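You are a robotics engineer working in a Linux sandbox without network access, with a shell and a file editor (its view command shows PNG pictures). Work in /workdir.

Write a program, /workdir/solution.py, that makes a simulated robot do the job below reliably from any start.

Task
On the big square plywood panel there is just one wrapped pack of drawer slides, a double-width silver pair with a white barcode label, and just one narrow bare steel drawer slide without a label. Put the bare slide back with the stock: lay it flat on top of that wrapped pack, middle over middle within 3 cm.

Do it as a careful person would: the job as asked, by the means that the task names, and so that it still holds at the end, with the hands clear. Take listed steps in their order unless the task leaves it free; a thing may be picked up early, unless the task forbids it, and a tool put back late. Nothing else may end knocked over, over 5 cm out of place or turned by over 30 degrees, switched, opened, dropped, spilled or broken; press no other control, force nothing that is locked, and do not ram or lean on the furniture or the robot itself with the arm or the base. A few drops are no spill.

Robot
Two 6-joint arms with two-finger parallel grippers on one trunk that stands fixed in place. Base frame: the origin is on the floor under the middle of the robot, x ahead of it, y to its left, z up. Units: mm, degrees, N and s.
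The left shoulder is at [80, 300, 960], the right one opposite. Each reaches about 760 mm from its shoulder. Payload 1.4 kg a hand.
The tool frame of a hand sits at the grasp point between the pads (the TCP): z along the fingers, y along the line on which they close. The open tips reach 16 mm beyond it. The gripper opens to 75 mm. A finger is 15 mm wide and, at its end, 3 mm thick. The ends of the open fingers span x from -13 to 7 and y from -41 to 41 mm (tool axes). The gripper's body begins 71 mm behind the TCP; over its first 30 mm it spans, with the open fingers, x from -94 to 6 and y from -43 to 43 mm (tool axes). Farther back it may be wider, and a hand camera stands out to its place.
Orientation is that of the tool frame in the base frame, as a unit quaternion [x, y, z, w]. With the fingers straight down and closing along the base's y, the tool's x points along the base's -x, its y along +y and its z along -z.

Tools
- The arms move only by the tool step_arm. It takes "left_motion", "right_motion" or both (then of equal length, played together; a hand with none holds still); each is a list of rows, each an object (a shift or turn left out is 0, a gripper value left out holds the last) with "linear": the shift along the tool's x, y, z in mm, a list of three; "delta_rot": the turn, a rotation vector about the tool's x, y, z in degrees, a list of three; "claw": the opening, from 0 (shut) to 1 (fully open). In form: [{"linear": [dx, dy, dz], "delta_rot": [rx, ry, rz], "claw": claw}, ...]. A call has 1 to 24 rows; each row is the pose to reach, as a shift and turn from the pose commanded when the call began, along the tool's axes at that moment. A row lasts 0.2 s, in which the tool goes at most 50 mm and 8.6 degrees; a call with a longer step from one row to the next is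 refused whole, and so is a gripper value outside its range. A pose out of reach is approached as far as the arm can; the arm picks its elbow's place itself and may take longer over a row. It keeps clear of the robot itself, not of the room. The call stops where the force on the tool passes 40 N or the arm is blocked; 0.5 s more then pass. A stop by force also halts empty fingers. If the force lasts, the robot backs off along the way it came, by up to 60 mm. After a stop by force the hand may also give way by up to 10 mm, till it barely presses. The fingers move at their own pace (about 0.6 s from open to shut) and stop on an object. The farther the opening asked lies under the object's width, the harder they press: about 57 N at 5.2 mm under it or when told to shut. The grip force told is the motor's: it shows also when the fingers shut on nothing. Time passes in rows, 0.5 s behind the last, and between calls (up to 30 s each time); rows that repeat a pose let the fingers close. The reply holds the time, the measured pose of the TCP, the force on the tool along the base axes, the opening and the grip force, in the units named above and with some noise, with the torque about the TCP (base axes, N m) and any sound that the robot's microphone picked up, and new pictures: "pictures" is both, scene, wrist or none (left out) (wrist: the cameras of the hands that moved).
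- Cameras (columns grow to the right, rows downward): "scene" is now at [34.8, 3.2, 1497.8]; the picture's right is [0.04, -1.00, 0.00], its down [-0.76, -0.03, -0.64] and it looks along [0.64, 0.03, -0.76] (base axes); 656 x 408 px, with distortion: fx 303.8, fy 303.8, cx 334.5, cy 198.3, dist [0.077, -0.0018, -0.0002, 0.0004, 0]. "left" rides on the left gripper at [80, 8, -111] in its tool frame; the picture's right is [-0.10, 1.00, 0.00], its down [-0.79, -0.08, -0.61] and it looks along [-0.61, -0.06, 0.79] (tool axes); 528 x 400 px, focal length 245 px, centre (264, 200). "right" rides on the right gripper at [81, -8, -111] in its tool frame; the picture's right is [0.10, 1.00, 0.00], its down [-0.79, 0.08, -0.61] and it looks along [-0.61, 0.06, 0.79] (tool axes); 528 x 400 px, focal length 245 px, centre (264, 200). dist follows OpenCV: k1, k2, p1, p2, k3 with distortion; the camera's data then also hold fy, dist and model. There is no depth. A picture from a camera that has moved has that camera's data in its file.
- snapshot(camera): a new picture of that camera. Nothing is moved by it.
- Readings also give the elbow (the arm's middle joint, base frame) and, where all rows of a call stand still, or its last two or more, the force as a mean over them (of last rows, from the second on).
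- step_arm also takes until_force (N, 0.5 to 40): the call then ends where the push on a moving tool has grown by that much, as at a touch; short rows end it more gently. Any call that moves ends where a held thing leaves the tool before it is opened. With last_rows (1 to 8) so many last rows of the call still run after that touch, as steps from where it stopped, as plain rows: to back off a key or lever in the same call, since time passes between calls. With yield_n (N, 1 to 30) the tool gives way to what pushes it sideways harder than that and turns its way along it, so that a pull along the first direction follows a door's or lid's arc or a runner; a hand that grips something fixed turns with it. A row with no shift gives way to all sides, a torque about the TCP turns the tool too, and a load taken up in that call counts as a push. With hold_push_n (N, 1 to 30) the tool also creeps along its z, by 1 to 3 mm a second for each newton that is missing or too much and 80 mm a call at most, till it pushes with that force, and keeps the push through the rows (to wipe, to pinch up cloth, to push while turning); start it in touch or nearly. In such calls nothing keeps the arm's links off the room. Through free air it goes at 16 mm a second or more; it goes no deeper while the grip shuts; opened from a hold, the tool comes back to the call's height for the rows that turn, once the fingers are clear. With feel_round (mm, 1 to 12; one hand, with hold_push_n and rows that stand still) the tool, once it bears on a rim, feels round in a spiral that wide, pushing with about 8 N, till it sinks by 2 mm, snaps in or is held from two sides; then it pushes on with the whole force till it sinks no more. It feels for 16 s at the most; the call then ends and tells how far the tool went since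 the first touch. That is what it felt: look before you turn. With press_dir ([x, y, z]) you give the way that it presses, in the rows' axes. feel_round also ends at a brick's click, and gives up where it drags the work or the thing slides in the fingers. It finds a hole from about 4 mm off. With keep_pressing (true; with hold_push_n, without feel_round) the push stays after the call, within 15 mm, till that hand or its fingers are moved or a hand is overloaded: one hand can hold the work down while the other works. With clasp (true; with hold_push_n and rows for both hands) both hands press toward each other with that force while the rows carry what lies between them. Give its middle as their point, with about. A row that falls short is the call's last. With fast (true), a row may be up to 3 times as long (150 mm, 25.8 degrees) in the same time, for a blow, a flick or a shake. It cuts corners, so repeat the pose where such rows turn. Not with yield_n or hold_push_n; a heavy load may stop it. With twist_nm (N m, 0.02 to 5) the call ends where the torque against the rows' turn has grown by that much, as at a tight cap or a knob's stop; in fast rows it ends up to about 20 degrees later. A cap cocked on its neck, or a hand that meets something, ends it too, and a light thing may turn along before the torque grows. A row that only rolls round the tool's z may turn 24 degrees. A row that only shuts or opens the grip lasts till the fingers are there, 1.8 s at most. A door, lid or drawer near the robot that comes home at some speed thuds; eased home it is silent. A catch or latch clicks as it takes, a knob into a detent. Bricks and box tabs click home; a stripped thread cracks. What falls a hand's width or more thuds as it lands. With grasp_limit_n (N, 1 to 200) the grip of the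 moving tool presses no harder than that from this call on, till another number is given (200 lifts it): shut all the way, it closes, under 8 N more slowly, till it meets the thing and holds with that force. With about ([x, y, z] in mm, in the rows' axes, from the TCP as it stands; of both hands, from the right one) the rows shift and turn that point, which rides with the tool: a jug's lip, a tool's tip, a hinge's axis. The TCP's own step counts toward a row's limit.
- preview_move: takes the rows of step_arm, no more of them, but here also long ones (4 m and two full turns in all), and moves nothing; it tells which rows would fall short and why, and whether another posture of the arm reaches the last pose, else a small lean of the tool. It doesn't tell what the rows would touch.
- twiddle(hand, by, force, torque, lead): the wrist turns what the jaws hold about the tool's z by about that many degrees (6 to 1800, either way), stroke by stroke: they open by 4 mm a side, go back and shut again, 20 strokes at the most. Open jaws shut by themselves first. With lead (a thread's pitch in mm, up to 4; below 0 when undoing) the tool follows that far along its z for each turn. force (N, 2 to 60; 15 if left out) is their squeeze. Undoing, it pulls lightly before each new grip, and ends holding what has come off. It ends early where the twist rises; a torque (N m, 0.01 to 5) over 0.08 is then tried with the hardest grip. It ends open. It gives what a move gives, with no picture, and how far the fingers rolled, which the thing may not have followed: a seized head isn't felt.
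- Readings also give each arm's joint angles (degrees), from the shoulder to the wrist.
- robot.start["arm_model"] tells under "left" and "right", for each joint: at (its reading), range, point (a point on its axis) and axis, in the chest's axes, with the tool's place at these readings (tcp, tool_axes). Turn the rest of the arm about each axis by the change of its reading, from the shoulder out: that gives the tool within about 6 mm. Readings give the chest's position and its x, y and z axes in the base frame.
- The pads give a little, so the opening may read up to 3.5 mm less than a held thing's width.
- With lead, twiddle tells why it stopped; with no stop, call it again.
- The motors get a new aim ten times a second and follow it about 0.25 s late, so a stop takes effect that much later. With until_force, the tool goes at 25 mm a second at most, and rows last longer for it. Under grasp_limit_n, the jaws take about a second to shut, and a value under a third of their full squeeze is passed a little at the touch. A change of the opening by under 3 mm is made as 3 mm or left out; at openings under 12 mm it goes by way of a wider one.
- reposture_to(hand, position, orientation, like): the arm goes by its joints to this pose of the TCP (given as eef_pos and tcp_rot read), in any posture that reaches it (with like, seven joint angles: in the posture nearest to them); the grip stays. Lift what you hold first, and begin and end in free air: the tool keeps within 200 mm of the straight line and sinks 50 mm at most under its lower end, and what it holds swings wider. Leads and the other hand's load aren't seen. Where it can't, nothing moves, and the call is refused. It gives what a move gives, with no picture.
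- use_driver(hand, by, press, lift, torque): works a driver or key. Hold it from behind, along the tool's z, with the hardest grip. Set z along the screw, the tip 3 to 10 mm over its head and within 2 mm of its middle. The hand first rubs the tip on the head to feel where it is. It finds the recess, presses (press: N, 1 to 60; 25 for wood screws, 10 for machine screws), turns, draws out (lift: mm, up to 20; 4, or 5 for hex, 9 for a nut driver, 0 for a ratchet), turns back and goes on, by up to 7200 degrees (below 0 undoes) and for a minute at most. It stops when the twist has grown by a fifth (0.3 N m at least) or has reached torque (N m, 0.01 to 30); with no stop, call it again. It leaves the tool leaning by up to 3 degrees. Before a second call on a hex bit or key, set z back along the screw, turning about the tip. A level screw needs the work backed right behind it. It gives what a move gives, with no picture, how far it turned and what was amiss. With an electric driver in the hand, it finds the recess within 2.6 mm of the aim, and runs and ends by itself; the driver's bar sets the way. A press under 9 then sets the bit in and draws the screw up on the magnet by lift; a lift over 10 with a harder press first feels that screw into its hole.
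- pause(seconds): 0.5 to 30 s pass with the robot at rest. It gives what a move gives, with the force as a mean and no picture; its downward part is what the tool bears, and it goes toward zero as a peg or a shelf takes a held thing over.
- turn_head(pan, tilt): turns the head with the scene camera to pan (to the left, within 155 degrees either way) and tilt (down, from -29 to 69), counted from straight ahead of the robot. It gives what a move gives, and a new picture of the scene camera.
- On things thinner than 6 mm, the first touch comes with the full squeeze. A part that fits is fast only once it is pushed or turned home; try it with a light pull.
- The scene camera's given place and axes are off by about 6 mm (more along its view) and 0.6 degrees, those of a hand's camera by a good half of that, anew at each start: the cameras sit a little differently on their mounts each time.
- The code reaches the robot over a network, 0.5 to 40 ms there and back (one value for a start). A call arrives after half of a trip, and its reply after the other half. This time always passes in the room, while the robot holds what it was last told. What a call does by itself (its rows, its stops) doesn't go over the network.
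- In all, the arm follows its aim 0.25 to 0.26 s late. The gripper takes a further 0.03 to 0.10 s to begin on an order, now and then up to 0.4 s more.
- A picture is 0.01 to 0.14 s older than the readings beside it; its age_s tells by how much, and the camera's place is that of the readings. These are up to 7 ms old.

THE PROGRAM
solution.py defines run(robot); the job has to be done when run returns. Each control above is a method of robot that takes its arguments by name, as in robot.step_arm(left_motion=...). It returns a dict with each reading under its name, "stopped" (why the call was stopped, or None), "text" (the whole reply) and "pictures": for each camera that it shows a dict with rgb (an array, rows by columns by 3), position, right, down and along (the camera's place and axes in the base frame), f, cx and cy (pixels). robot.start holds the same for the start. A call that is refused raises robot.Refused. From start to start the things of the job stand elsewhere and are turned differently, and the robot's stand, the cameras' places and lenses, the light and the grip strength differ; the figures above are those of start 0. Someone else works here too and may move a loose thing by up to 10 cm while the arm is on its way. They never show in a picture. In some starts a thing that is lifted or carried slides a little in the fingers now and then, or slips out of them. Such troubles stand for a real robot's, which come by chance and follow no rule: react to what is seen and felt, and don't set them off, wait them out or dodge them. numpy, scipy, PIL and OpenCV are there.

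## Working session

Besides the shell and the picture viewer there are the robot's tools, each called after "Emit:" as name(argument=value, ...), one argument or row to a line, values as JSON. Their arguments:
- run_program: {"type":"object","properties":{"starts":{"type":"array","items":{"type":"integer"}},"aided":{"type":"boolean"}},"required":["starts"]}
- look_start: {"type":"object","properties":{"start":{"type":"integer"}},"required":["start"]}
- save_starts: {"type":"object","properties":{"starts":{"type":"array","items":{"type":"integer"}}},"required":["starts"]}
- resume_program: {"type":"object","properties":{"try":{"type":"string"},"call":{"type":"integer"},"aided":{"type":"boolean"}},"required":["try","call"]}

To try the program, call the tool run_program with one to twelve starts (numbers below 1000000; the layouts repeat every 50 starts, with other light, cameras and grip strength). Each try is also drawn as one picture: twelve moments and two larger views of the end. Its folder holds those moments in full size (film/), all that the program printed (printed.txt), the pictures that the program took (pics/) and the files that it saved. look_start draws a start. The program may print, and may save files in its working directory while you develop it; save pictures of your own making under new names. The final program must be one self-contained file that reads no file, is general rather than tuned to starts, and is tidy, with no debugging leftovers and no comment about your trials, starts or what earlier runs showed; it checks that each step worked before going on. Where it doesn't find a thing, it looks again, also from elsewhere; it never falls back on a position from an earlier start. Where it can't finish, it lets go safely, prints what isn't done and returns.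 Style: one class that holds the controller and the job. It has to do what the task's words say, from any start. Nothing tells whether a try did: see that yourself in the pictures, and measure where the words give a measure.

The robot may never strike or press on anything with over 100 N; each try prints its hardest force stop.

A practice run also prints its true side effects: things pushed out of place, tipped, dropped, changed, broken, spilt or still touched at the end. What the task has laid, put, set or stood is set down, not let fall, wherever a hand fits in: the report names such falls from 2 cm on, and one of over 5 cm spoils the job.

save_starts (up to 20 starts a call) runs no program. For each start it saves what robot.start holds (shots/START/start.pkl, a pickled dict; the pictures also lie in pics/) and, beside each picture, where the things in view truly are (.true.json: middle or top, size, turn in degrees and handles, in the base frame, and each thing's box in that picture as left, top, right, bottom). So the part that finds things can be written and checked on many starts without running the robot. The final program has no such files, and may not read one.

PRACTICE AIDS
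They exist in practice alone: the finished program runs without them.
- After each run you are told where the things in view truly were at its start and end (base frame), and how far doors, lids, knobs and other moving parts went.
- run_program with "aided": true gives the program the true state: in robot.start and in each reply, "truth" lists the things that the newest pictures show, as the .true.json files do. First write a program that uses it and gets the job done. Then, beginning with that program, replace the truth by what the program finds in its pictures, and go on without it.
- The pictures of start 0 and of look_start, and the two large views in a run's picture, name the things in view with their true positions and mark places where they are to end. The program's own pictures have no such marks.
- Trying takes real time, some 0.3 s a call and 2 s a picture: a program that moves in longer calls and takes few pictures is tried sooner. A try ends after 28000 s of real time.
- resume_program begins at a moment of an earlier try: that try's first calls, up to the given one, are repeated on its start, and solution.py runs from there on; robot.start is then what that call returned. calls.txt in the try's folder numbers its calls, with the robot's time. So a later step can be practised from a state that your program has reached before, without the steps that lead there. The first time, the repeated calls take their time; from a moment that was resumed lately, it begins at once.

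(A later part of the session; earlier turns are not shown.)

Emit:
run_program(
  starts=[125,166,152,153,167,79,162],
  aided=true,
)

```text
start 125: the program ran to its end; ended at 794 s after 364 calls; force stops 4, the hardest at 60 N; side effects: none; picture: runs/025_start125/film.png
truly, at the start (base frame, mm): drawer slide middle [544.0, -39.0, 938.0], turned 90.0 degrees; wrapped drawer slide pack middle [812.0, 102.0, 939.0], turned -92.0 degrees; slide inner rail middle [544.0, -44.0, 942.0], slid to -0.0 (shut 0.0, open 240.0); slide middle rail middle [544.0, -39.0, 936.0], slid to 0.0 (shut 0.0, open 240.0); tape measure middle [800.0, -400.0, 965.0], turned 90.0 degrees
truly, at the end (base frame, mm): drawer slide middle [807.0, 96.0, 954.0], turned 86.0 degrees; wrapped drawer slide pack middle [809.0, 102.0, 939.0], turned -92.0 degrees
truly, parts that move: slide inner rail slides from 0 (shut) to 240 (open) mm: -0 at the start, -0 to 0.1 on the way, 0 at the end; slide middle rail slides from 0 (shut) to 240 (open) mm: 0 at the start, 0 to 0.1 on the way, 0 at the end
11 (left hand): the force on the tool passed its limit at 40 N (the readings are from after the stop); the commanded pose is now the measured one
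Trying again: stopped in row 3 (left hand): the force on the tool passed its limit at 44 N (the readings are from after the stop); the commanded pose is now the measured one
Trying again: stopped in row 4 (left hand): the force on the tool passed its limit at 46 N (the readings are from after the stop); the commanded pose is now the measured one
Trying again: stopped in row 4 (left hand): the force on the tool passed its limit at 60 N (the readings are from after the stop); the commanded pose is now the measured one
S [783 110 947 92] m0.65 e256 gap 0 miss [-30  2] TRUE [-29  5] z954 t180 yaw5 abs[3 3]
 plan DRAG [-129.9   -6.2]
 hover n0 w[-12  -1]/0.57
S [777 118 947 91] m0.69 e251 gap 0 miss [-36  9] TRUE [-35  6] z954 t180 yaw5 abs[3 10]
 plan DRAG [-130.    -2.8]
 hover n0 w[-12  -1]/0.56
S [775 120 947 91] m0.71 e249 gap 0 miss [-38 12] TRUE [-36  6] z954 t180 yaw5 abs[2 12]
 plan DRAG [-130.    -3.1]
 hover n0 w[-14  -1]/0.53
S [776 118 947 91] m0.71 e250 gap 0 miss [-37  9] TRUE [-35  7] z954 t180 yaw5 abs[2 9]
 plan DRAG [-130.    -2.9]
 hover n0 w[-11  -1]/0.49
S [775 114 932 88] m0.72 e249 gap 0 miss [-38  6] TRUE [-44  7] z954 t180 yaw4 abs[10 5]
 plan DRAG [-130.     3.4]
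 hover n0 w[-13  -1]/1.06
S [775 114 932 88] m0.72 e249 gap 0 miss [-38  6] TRUE [-44  8] z954 t180 yaw4 abs[10 4]
 plan DRAG [-130.     3.4]
 hover n0 w[-13  -1]/0.97
S [772 121 947 91] m0.68 e246 gap 0 miss [-41 12] TRUE [-46  8] z954 t180 yaw4 abs[9 11]
 plan DRAG [-130.    -2.7]
 hover n0 w[-10   0]/0.65
S [748 113 932 107] m0.85 e221 gap 0 miss [-65  4] TRUE [-79  7] z950 t173 yaw16 abs[18 4]
 plan DRAG [-123.8  -39.6]
 hover n0 w[-10   0]/0.40
S [618 79 932 117] m0.63 e91 gap 12 miss [-195 -29] TRUE [-200 -34] z939 t180 yaw29 abs[9 11]
 plan shift ('left', 20, -195) 0 [571 167 -62   0] DRAG [-57.4 -30.4]
 hover n0 w[-9  0]/0.42
S [571 160 932 117] m0.61 e46 gap 57 miss [-242  51] TRUE [-247  52] z939 t180 yaw28 abs[9 6]
 plan lay ('left', 30, 0) 4 [818 107 -91  68] DRAG [-13.3  -6.9]
 hover n0 w[-9  0]/0.40
Trying again: stopped in row 15 (left hand): the arm was blocked; the commanded pose is now the measured one
S [813 111 947 86] m0.79 e287 gap 0 miss [0 2] TRUE [-2 -6] z954 t180 yaw-2 abs[6 15]
 plan DRAG [-129.7    8.7]
Not done: the slide is 2 mm from the middle of the pack, and it could not be taken and set down there.

start 166: the program ran to its end; ended at 818 s after 370 calls; force stops 0; side effects: none; picture: runs/025_start166/film.png
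truly, at the start (base frame, mm): drawer slide middle [587.0, -55.0, 938.0], turned 90.0 degrees; wrapped drawer slide pack middle [805.0, 80.0, 939.0], turned 75.0 degrees; slide inner rail middle [587.0, -60.0, 942.0], slid to -0.0 (shut 0.0, open 240.0); slide middle rail middle [587.0, -55.0, 936.0], slid to -0.0 (shut 0.0, open 240.0)
truly, at the end (base frame, mm): drawer slide middle [808.0, 85.0, 953.0], turned 76.0 degrees; wrapped drawer slide pack middle [797.0, 82.0, 939.0], turned 76.0 degrees
truly, parts that move: slide inner rail slides from 0 (shut) to 240 (open) mm: -0 at the start, -0 to -0 on the way, 0 at the end; slide middle rail slides from 0 (shut) to 240 (open) mm: -0 at the start, -0 to -0 on the way, 0 at the end
53 t0 yaw0 abs[-23 -19]
 plan DRAG [-125.7   33.2]
 hover n0 w[-14  -2]/0.40
Trying again: stopped in row 4 (left hand): the arm was blocked (hand on something outside); the commanded pose is now the measured one
S [784 66 947 75] m0.69 e302 gap 0 miss [-43 -5] TRUE [10 4] z953 t0 yaw0 abs[-23 -18]
 plan DRAG [-125.6   33.6]
 hover n0 w[-14  -2]/0.40
Trying again: stopped in row 4 (left hand): the arm was blocked (hand on something outside); the commanded pose is now the measured one
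S [781 54 947 74] m0.68 e298 gap 0 miss [-46 -16] TRUE [10 4] z953 t0 yaw0 abs[-26 -30]
 plan DRAG [-125.5   33.8]
 hover n0 w[-14  -2]/0.40
Trying again: stopped in row 4 (left hand): the arm was blocked (hand on something outside); the commanded pose is now the measured one
S [780 53 947 75] m0.67 e298 gap 0 miss [-47 -18] TRUE [10 4] z953 t0 yaw0 abs[-27 -31]
 plan DRAG [-125.6   33.4]
 hover n0 w[-14  -2]/0.40
Trying again: stopped in row 4 (left hand): the arm was blocked (hand on something outside); the commanded pose is now the measured one
S [784 66 947 75] m0.68 e301 gap 0 miss [-43 -5] TRUE [10 4] z953 t0 yaw0 abs[-23 -18]
 plan DRAG [-125.7   33.1]
 hover n0 w[-14  -2]/0.40
Trying again: stopped in row 4 (left hand): the arm was blocked (hand on something outside); the commanded pose is now the measured one
S [781 54 947 75] m0.68 e298 gap 0 miss [-46 -17] TRUE [10 4] z953 t0 yaw0 abs[-26 -30]
 plan DRAG [-125.6   33.5]
 hover n0 w[-14  -2]/0.40
Trying again: stopped in row 4 (left hand): the arm was blocked (hand on something outside); the commanded pose is now the measured one
S [784 66 947 75] m0.70 e302 gap 0 miss [-43 -4] TRUE [10 4] z953 t0 yaw0 abs[-23 -18]
 plan DRAG [-125.7   33.1]
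 hover n0 w[-14  -2]/0.40
Trying again: stopped in row 4 (left hand): the arm was blocked (hand on something outside); the commanded pose is now the measured one
S [784 65 947 75] m0.71 e301 gap 0 miss [-43 -5] TRUE [10 4] z953 t0 yaw0 abs[-23 -19]
 plan DRAG [-125.6   33.5]
 hover n0 w[-14  -2]/0.40
Trying again: stopped in row 4 (left hand): the arm was blocked (hand on something outside); the commanded pose is now the measured one
S [784 66 947 75] m0.71 e301 gap 0 miss [-43 -4] TRUE [11 4] z953 t0 yaw0 abs[-24 -18]
 plan DRAG [-125.7   33.2]
 hover n0 w[-14  -2]/0.40
S [830 76 947 76] m0.85 e347 gap 0 miss [7 3] TRUE [11 3] z953 t0 yaw0 abs[22 -8]
 plan DRAG [-126.5   29.9]
Not done: the slide is 8 mm from the middle of the pack, and it could not be taken and set down there.

start 152: the program ran to its end; ended at 460 s after 221 calls; force stops 0; side effects: none; picture: runs/025_start152/film.png
truly, at the start (base frame, mm): drawer slide middle [540.0, -64.0, 938.0], turned 90.0 degrees; wrapped drawer slide pack middle [756.0, 86.0, 939.0], turned -99.0 degrees; slide inner rail middle [540.0, -69.0, 942.0], slid to 0.0 (shut 0.0, open 240.0); slide middle rail middle [540.0, -64.0, 936.0], slid to -0.0 (shut 0.0, open 240.0); tape measure middle [800.0, -400.0, 965.0], turned 90.0 degrees
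truly, at the end (base frame, mm): drawer slide middle [747.0, 84.0, 953.0], turned 82.0 degrees; wrapped drawer slide pack middle [751.0, 87.0, 939.0], turned -99.0 degrees
truly, parts that move: slide inner rail slides from 0 (shut) to 240 (open) mm: 0 at the start, 0 to 0 on the way, 0 at the end; slide middle rail slides from 0 (shut) to 240 (open) mm: -0 at the start, -0 to -0 on the way, 0 at the end
90  -4] 
 hover n0 w[6 0]/0.92
S [535 107 932 91] m0.79 e15 gap 108 miss [-220  17] TRUE [-218  15] z938 t0 yaw10 abs[-2 6]
 plan lay ('left', 35, 0) 4 [760  89 -98  62] 
 hover n0 w[0 0]/0.92
FORCED DROP at 0 0 z 1019.0
Trying again: forced
S [753 89 947 81] m0.85 e233 gap 0 miss [-2 0] TRUE [-3 -5] z953 t0 yaw1 abs[0 8]
 plan DRAG [-128.7   18.5]
 hover n0 w[-12   1]/0.72
Trying again: stopped in row 4 (left hand): the arm was blocked (hand on something outside); the commanded pose is now the measured one
S [754 87 947 81] m0.76 e234 gap 0 miss [-1 -2] TRUE [1 -6] z953 t0 yaw1 abs[-2 7]
 plan DRAG [-128.5   19.8]
 hover n0 w[-6  1]/0.72
S [753 88 947 81] m0.73 e233 gap 0 miss [-2 -4] TRUE [3 -6] z953 t0 yaw0 abs[-4 8]
 plan DRAG [-128.6   19.2]
 hover n0 w[-6  1]/0.40
Trying again: stopped in row 4 (left hand): the arm was blocked (hand on something outside); the commanded pose is now the measured one
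S [747 87 947 82] m0.81 e228 gap 0 miss [-8 -6] TRUE [-8 -3] z953 t0 yaw2 abs[0 4]
 plan DRAG [-129.   16.]
 hover n0 w[-5  0]/0.66
S [713 96 932 81] m0.96 e194 gap 0 miss [-37  6] TRUE [-35  5] z953 t0 yaw0 abs[-2 4]
 plan DRAG [-128.4   20.3]
 hover n0 w[-14   2]/0.53
Trying again: stopped in row 4 (left hand): the arm was blocked (hand on something outside); the commanded pose is now the measured one
S [686 102 932 79] m0.87 e167 gap 0 miss [-64 11] TRUE [-64 10] z947 t25 yaw0 abs[0 5]
 plan DRAG [-127.9   23. ]
 hover n0 w[-2  0]/0.71
S [560 129 932 82] m0.49 e41 gap 121 miss [-190  38] TRUE [-192  39] z938 t0 yaw2 abs[1 3]
 plan shift ('right', 35, -225) 0 [557 251  82  -8] 
 hover n0 w[ 8 -2]/0.88
S [567 253 932 80] m0.36 e50 gap 135 miss [-183 162] TRUE [-186 164] z938 t0 yaw0 abs[2 2]
 plan shift ('left', -30, -60) 8 [564 355 -99   4] DRAG [-14.8   2.5]
 hover n0 w[-6  1]/0.97
Trying again: stopped in row 7 (left hand): the held thing left the tool; the commanded pose is now the measured one
S [567 345 932 78] m0.32 e51 gap 149 miss [-183 254] TRUE [-184 261] z938 t0 yaw-1 abs[0 -2]
 plan lay ('left', 20, 0) -8 [754  85  81 -60] DRAG [-14.7   3.1]
 hover n0 w[-3  0]/0.63
Trying again: the fingers missed the slide
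S [567 348 932 77] m0.32 e51 gap 149 miss [-183 257] TRUE [-185 260] z938 t0 yaw-2 abs[1 1]
 plan lay ('left', 30, 0) -4 [754  85  81 -66] DRAG [-14.6   3.3]
 hover n0 w[-4  0]/0.84
 over foot 986 z 1015
S [746 93 947 82] m0.86 e227 gap 0 miss [-4 2] TRUE [-4 -3] z953 t0 yaw1 abs[0 9]
Done: the slide lies on the pack, 5 mm from its middle.

start 153: the program ran to its end; ended at 306 s after 155 calls; force stops 0; side effects: none; picture: runs/025_start153/film.png
truly, at the start (base frame, mm): drawer slide middle [526.0, -129.0, 938.0], turned 90.0 degrees; wrapped drawer slide pack middle [763.0, -21.0, 939.0], turned -80.0 degrees; slide inner rail middle [526.0, -134.0, 942.0], slid to -0.0 (shut 0.0, open 240.0); slide middle rail middle [526.0, -129.0, 936.0], slid to 0.0 (shut 0.0, open 240.0)
truly, at the end (base frame, mm): drawer slide middle [766.0, -9.0, 953.0], turned 99.0 degrees; wrapped drawer slide pack middle [765.0, -21.0, 939.0], turned -80.0 degrees
truly, parts that move: slide inner rail slides from 0 (shut) to 240 (open) mm: -0 at the start, -0 to -0 on the way, 0 at the end; slide middle rail slides from 0 (shut) to 240 (open) mm: 0 at the start, 0 to 0 on the way, 0 at the end
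S [530 -133 932  90] m0.56 e59 gap 141 miss [-237 -108] TRUE [-237 -108] z938 t0 yaw-10 abs[4 -4]
 plan lay ('right', 30, 0) -4 [772 -23 100 -68] DRAG [-15.   0.]
 hover n0 w[-2  0]/0.82
FORCED DROP at 60 52 z 1021.0
Trying again: forced
S [693 -50 932 100] m0.94 e224 gap 7 miss [-74 -24] TRUE [-72 -28] z938 t0 yaw0 abs[2 -1]
 plan DRAG [-127.8  -23.7]
 hover n0 w[-1  0]/0.56
Trying again: stopped in row 4 (right hand): the arm was blocked (hand on something outside); the commanded pose is now the measured one
S [692 -55 932 99] m0.85 e222 gap 10 miss [-76 -30] TRUE [-81 -30] z938 t0 yaw0 abs[10 -4]
 plan DRAG [-128.1  -21.9]
 hover n0 w[-4  0]/0.69
Trying again: stopped in row 4 (right hand): the arm was blocked (hand on something outside); the commanded pose is now the measured one
S [666 -59 932 97] m0.44 e197 gap 27 miss [-101 -40] TRUE [-101 -33] z938 t0 yaw-3 abs[2 -5]
 plan DRAG [-128.9  -17.2]
 hover n0 w[-1  0]/0.74
S [542 -78 932 108] m0.58 e73 gap 129 miss [-225 -58] TRUE [-224 -51] z938 t0 yaw8 abs[1 -6]
 plan shift ('left', 15, -225) 0 [ 517 -128  -71    0] DRAG [-28.5  -9.3]
 hover n0 w[0 0]/0.95
S [532 -122 932 110] m0.55 e62 gap 144 miss [-235 -102] TRUE [-233 -98] z938 t0 yaw10 abs[0 -3]
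 plan shift ('left', 15, -225) 0 [ 520 -148  -69    0] DRAG [-18.8  -6.9]
 hover n0 w[1 1]/1.02
S [534 -148 932 111] m0.52 e64 gap 146 miss [-233 -128] TRUE [-232 -121] z938 t0 yaw12 abs[1 -6]
 plan lay ('right', 5, 0) 8 [772 -17 -79  68] DRAG [-18.6  -7.5]
 hover n0 w[-4 -1]/1.01
S [514 -157 932 115] m0.60 e43 gap 155 miss [-254 -137] TRUE [-254 -130] z938 t0 yaw15 abs[3 -6]
 plan lay ('right', 5, 0) 8 [773 -16 -79  68] 
 hover n0 w[1 1]/0.76
 over foot 982 z 1017
S [764 -19 947 98] m0.67 e296 gap 0 miss [-3 0] TRUE [1 12] z953 t0 yaw-1 abs[-1 -10]
Done: the slide lies on the pack, 3 mm from its middle.

start 167: the program ran to its end; ended at 360 s after 177 calls; force stops 0; side effects: none; picture: runs/025_start167/film.png
truly, at the start (base frame, mm): drawer slide middle [599.0, -84.0, 938.0], turned 90.0 degrees; wrapped drawer slide pack middle [736.0, 82.0, 939.0], turned -101.0 degrees; slide inner rail middle [599.0, -89.0, 942.0], slid to -0.0 (shut 0.0, open 240.0); slide middle rail middle [599.0, -84.0, 936.0], slid to 0.0 (shut 0.0, open 240.0)
truly, at the end (base frame, mm): drawer slide middle [746.0, 78.0, 953.0], turned 77.0 degrees; wrapped drawer slide pack middle [740.0, 81.0, 939.0], turned -102.0 degrees
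truly, parts that move: slide inner rail slides from 0 (shut) to 240 (open) mm: -0 at the start, -0 to -0 on the way, 0 at the end; slide middle rail slides from 0 (shut) to 240 (open) mm: 0 at the start, 0 to 0 on the way, 0 at the end
S [598 -89 932 89] m0.57 e130 gap 17 miss [-132 -163] TRUE [-137 -166] z938 t0 yaw11 abs[0 -5]
 plan DRAG [-85.    0.2]
 hover n0 w[3 0]/0.48
S [512 -84 932 85] m0.60 e44 gap 110 miss [-218 -158] TRUE [-223 -163] z938 t0 yaw6 abs[0 -3]
 plan shift ('right', 35, -110) 0 [507  96  85   0] 
 hover n0 w[-4  1]/1.07
S [493 99 932 86] m0.68 e28 gap 138 miss [-236  25] TRUE [-239  24] z938 t0 yaw8 abs[-3 -6]
 plan lay ('left', 30, 0) 0 [ 735   73 -100   54] DRAG [20.  -1.2]
 hover n0 w[1 0]/0.99
FORCED DROP at 30 24 z 1003.0
Trying again: forced
S [701 73 947 82] m0.90 e235 gap 0 miss [-29  0] TRUE [-22 -3] z953 t0 yaw1 abs[-12 -5]
 plan DRAG [-128.8   17.8]
 hover n0 w[-1  1]/0.61
S [578 96 932 78] m0.45 e113 gap 83 miss [-152  22] TRUE [-156  24] z938 t0 yaw0 abs[-1 -9]
 plan shift ('right', 35, -225) 0 [513 129  78   0] DRAG [-63.8  12.5]
 hover n0 w[-3  1]/1.06
S [509 126 932 77] m0.57 e44 gap 151 miss [-221  52] TRUE [-222  56] z938 t0 yaw-1 abs[-4 -11]
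 plan lay ('left', 20, 0) 8 [ 734   72 -100   54] 
 hover n0 w[1 0]/0.80
Trying again: stopped in row 13 (left hand): the arm was blocked; the commanded pose is now the measured one
S [722 79 947 78] m0.90 e256 gap 0 miss [-8 5] TRUE [-9 2] z953 t0 yaw-1 abs[-4 -4]
 plan DRAG [-127.5   25.5]
 hover n0 w[-2  1]/0.50
S [574 106 932 83] m0.44 e109 gap 73 miss [-160  34] TRUE [-162  39] z938 t0 yaw4 abs[-3 -13]
 plan shift ('right', 35, -225) -4 [511 174  83   0] DRAG [-59.6   7. ]
 hover n0 w[-3  1]/1.05
S [511 178 932 81] m0.53 e47 gap 155 miss [-222 106] TRUE [-226 104] z938 t0 yaw4 abs[-2 -6]
 plan lay ('left', -5, 0) -4 [738  70  78 -56] 
 hover n0 w[ 8 -1]/0.64
 over foot 962 z 990
S [738 71 947 77] m0.71 e273 gap 0 miss [4 0] TRUE [6 -3] z953 t0 yaw-1 abs[-7 -6]
Done: the slide lies on the pack, 4 mm from its middle.

start 79: the program ran to its end; ended at 528 s after 237 calls; force stops 1, the hardest at 40 N; side effects: none; picture: runs/025_start79/film.png
truly, at the start (base frame, mm): drawer slide middle [500.0, -105.0, 938.0], turned 90.0 degrees; wrapped drawer slide pack middle [719.0, -13.0, 939.0], turned 84.0 degrees; slide inner rail middle [500.0, -110.0, 942.0], slid to -0.0 (shut 0.0, open 240.0); slide middle rail middle [500.0, -105.0, 936.0], slid to 0.0 (shut 0.0, open 240.0)
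truly, at the end (base frame, mm): drawer slide middle [726.0, -5.0, 953.0], turned 81.0 degrees; wrapped drawer slide pack middle [723.0, -13.0, 939.0], turned 83.0 degrees
truly, parts that move: slide inner rail slides from 0 (shut) to 240 (open) mm: -0 at the start, -0 to 0.1 on the way, 0 at the end; slide middle rail slides from 0 (shut) to 240 (open) mm: 0 at the start, 0 to 0.1 on the way, 0 at the end
.9  -3.4]
 hover n0 w[-6  2]/0.83
Trying again: stopped in row 2 (right hand): the force on the tool passed its limit at 40 N (the readings are from after the stop); the commanded pose is now the measured one
S [615 -20 932 92] m0.57 e138 gap 16 miss [-121  3] TRUE [-120  2] z938 t0 yaw8 abs[12 -9]
 plan DRAG [-99.9  -3.8]
 hover n0 w[-9  2]/0.88
S [506 -26 932 85] m0.65 e29 gap 152 miss [-229  -2] TRUE [-225  -4] z938 t0 yaw2 abs[8 -9]
 plan lay ('right', 35, 0) 0 [740 -23  83 -56] DRAG [10.  -0.8]
 hover n0 w[-5  2]/0.90
 over foot 955 z 988
S [743 -60 947 84] m0.69 e266 gap 0 miss [ 7 -36] TRUE [15 3] z953 t0 yaw2 abs[ 5 -50]
 plan DRAG [-129.5   11.9]
 hover n0 w[4 1]/0.72
S [646 -16 932 80] m0.71 e170 gap 8 miss [-89  7] TRUE [-91  5] z938 t0 yaw-2 abs[14 -8]
 plan shift ('right', -30, 195) 11 [524 -76 -99   0] DRAG [-128.    22.5]
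 hover n0 w[-16   4]/0.70
S [525  8 932 86] m0.54 e49 gap 130 miss [-210  31] TRUE [-209  31] z938 t0 yaw3 abs[11 -9]
 plan lay ('right', 35, 0) -4 [735  -8  83 -54] DRAG [-10.    0.6]
 hover n0 w[-8  4]/0.87
Trying again: stopped in row 11 (right hand): the held thing left the tool; the commanded pose is now the measured one
S [523  9 932 86] m0.55 e47 gap 132 miss [-212  32] TRUE [-210  31] z938 t0 yaw3 abs[10 -8]
 plan lay ('right', 35, 0) -8 [735  -8  83 -56] DRAG [-10.    0.6]
 hover n0 w[-8  4]/0.85
Trying again: stopped in row 5 (right hand): the held thing left the tool; the commanded pose is now the measured one
S [591  3 932 86] m0.54 e115 gap 63 miss [-144  27] TRUE [-143  27] z938 t0 yaw3 abs[11 -10]
 plan shift ('right', -30, 110) 8 [ 544 -113  -93    4] DRAG [-74.9   4.5]
 hover n0 w[-8  4]/0.96
S [525 12 932 82] m0.57 e49 gap 140 miss [-210  35] TRUE [-209  34] z938 t0 yaw0 abs[11 -8]
 plan lay ('right', 35, 0) -4 [735  -9  83 -56] DRAG [-9.9  1.3]
 hover n0 w[-8  4]/0.94
Trying again: stopped in row 6 (right hand): the held thing left the tool; the commanded pose is now the measured one
S [606  4 932 84] m0.55 e130 gap 59 miss [-128  27] TRUE [-128  28] z938 t0 yaw1 abs[11 -10]
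 plan shift ('right', -30, 160) 8 [526 -87 -96   0] DRAG [-89.5   9.4]
 hover n0 w[-9  4]/1.00
S [526 18 932 86] m0.54 e50 gap 130 miss [-209  41] TRUE [-207  41] z938 t0 yaw3 abs[10 -9]
 plan lay ('left', 35, 0) 8 [735  -9 -96  58] DRAG [-10.    0.6]
 hover n0 w[-9  4]/0.83
 over foot 975 z 1001
S [736 -16 947 81] m0.71 e260 gap 0 miss [0 7] TRUE [3 8] z953 t0 yaw-2 abs[10 -11]
Done: the slide lies on the pack, 8 mm from its middle.

start 162: the program ran to its end; ended at 466 s after 204 calls; force stops 3, the hardest at 61 N; side effects: drawer slide was let fall 3 cm into its place; picture: runs/025_start162/film.png
truly, at the start (base frame, mm): drawer slide middle [528.0, -111.0, 938.0], turned 90.0 degrees; wrapped drawer slide pack middle [770.0, 136.0, 939.0], turned -124.0 degrees; slide inner rail middle [528.0, -116.0, 942.0], slid to -0.0 (shut 0.0, open 240.0); slide middle rail middle [528.0, -111.0, 936.0], slid to -0.0 (shut 0.0, open 240.0)
truly, at the end (base frame, mm): drawer slide middle [800.0, 79.0, 953.0], turned 3.0 degrees; wrapped drawer slide pack middle [756.0, 147.0, 939.0], turned -121.0 degrees
truly, parts that move: slide inner rail slides from 0 (shut) to 240 (open) mm: -0 at the start, -0 to -0 on the way, 0 at the end; slide middle rail slides from 0 (shut) to 240 (open) mm: -0 at the start, -0 to -0 on the way, 0 at the end

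S [777 125 947 58] m0.77 e301 gap 0 miss [-2 -13] TRUE [-2 -19] z953 t0 yaw2 abs[9 8]
 plan DRAG [-110.7   68.2]
 hover n0 w[-2 -6]/0.89
Trying again: stopped in row 4 (left hand): the arm was blocked (hand on something outside); the commanded pose is now the measured one
S [777 124 947 58] m0.79 e300 gap 0 miss [-3 -14] TRUE [-2 -18] z953 t0 yaw2 abs[9 6]
 plan DRAG [-110.9   67.8]
 hover n0 w[-2 -6]/0.95
Trying again: stopped in row 4 (left hand): the arm was blocked (hand on something outside); the commanded pose is now the measured one
S [777 124 947 58] m0.81 e300 gap 0 miss [-3 -14] TRUE [-1 -18] z953 t0 yaw2 abs[8 6]
 plan DRAG [-111.    67.6]
 hover n0 w[-3 -6]/0.91
Trying again: stopped in row 4 (left hand): the arm was blocked (hand on something outside); the commanded pose is now the measured one
S [781 130 947 58] m0.79 e305 gap 0 miss [1 -9] TRUE [-1 -18] z953 t0 yaw2 abs[12 12]
 plan DRAG [-110.7   68.1]
 hover n0 w[-3 -6]/0.94
Trying again: stopped in row 4 (left hand): the arm was blocked (hand on something outside); the commanded pose is now the measured one
S [781 130 947 58] m0.80 e305 gap 0 miss [1 -8] TRUE [ 0 -17] z953 t0 yaw2 abs[11 11]
 plan DRAG [-110.8   68. ]
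 hover n0 w[-3 -6]/0.90
Trying again: stopped in row 4 (left hand): the arm was blocked (hand on something outside); the commanded pose is now the measured one
S [779 126 947 58] m0.79 e302 gap 0 miss [-1 -13] TRUE [ 0 -17] z953 t0 yaw2 abs[9 7]
 plan DRAG [-110.7   68.2]
 hover n0 w[-3 -6]/0.95
Trying again: stopped in row 4 (left hand): the arm was blocked (hand on something outside); the commanded pose is now the measured one
S [779 126 947 58] m0.73 e302 gap 0 miss [-1 -12] TRUE [ 1 -17] z953 t0 yaw2 abs[8 7]
 plan DRAG [-110.5   68.5]
 hover n0 w[-2 -6]/0.90
Trying again: stopped in row 15 (left hand): the force on the tool passed its limit at 40 N (the readings are from after the stop); the commanded pose is now the measured one
Trying again: stopped in row 4 (left hand): the force on the tool passed its limit at 61 N (the readings are from after the stop); the commanded pose is now the measured one
Trying again: stopped in row 5 (left hand): the force on the tool passed its limit at 60 N (the readings are from after the stop); the commanded pose is now the measured one
S [812 88 932  2] m0.78 e335 gap 0 miss [45 -61] TRUE [44 -68] z953 t176 yaw-56 abs[12 9]
 plan 
Not done: the slide is 77 mm from the middle of the pack, and it could not be taken and set down there.
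```

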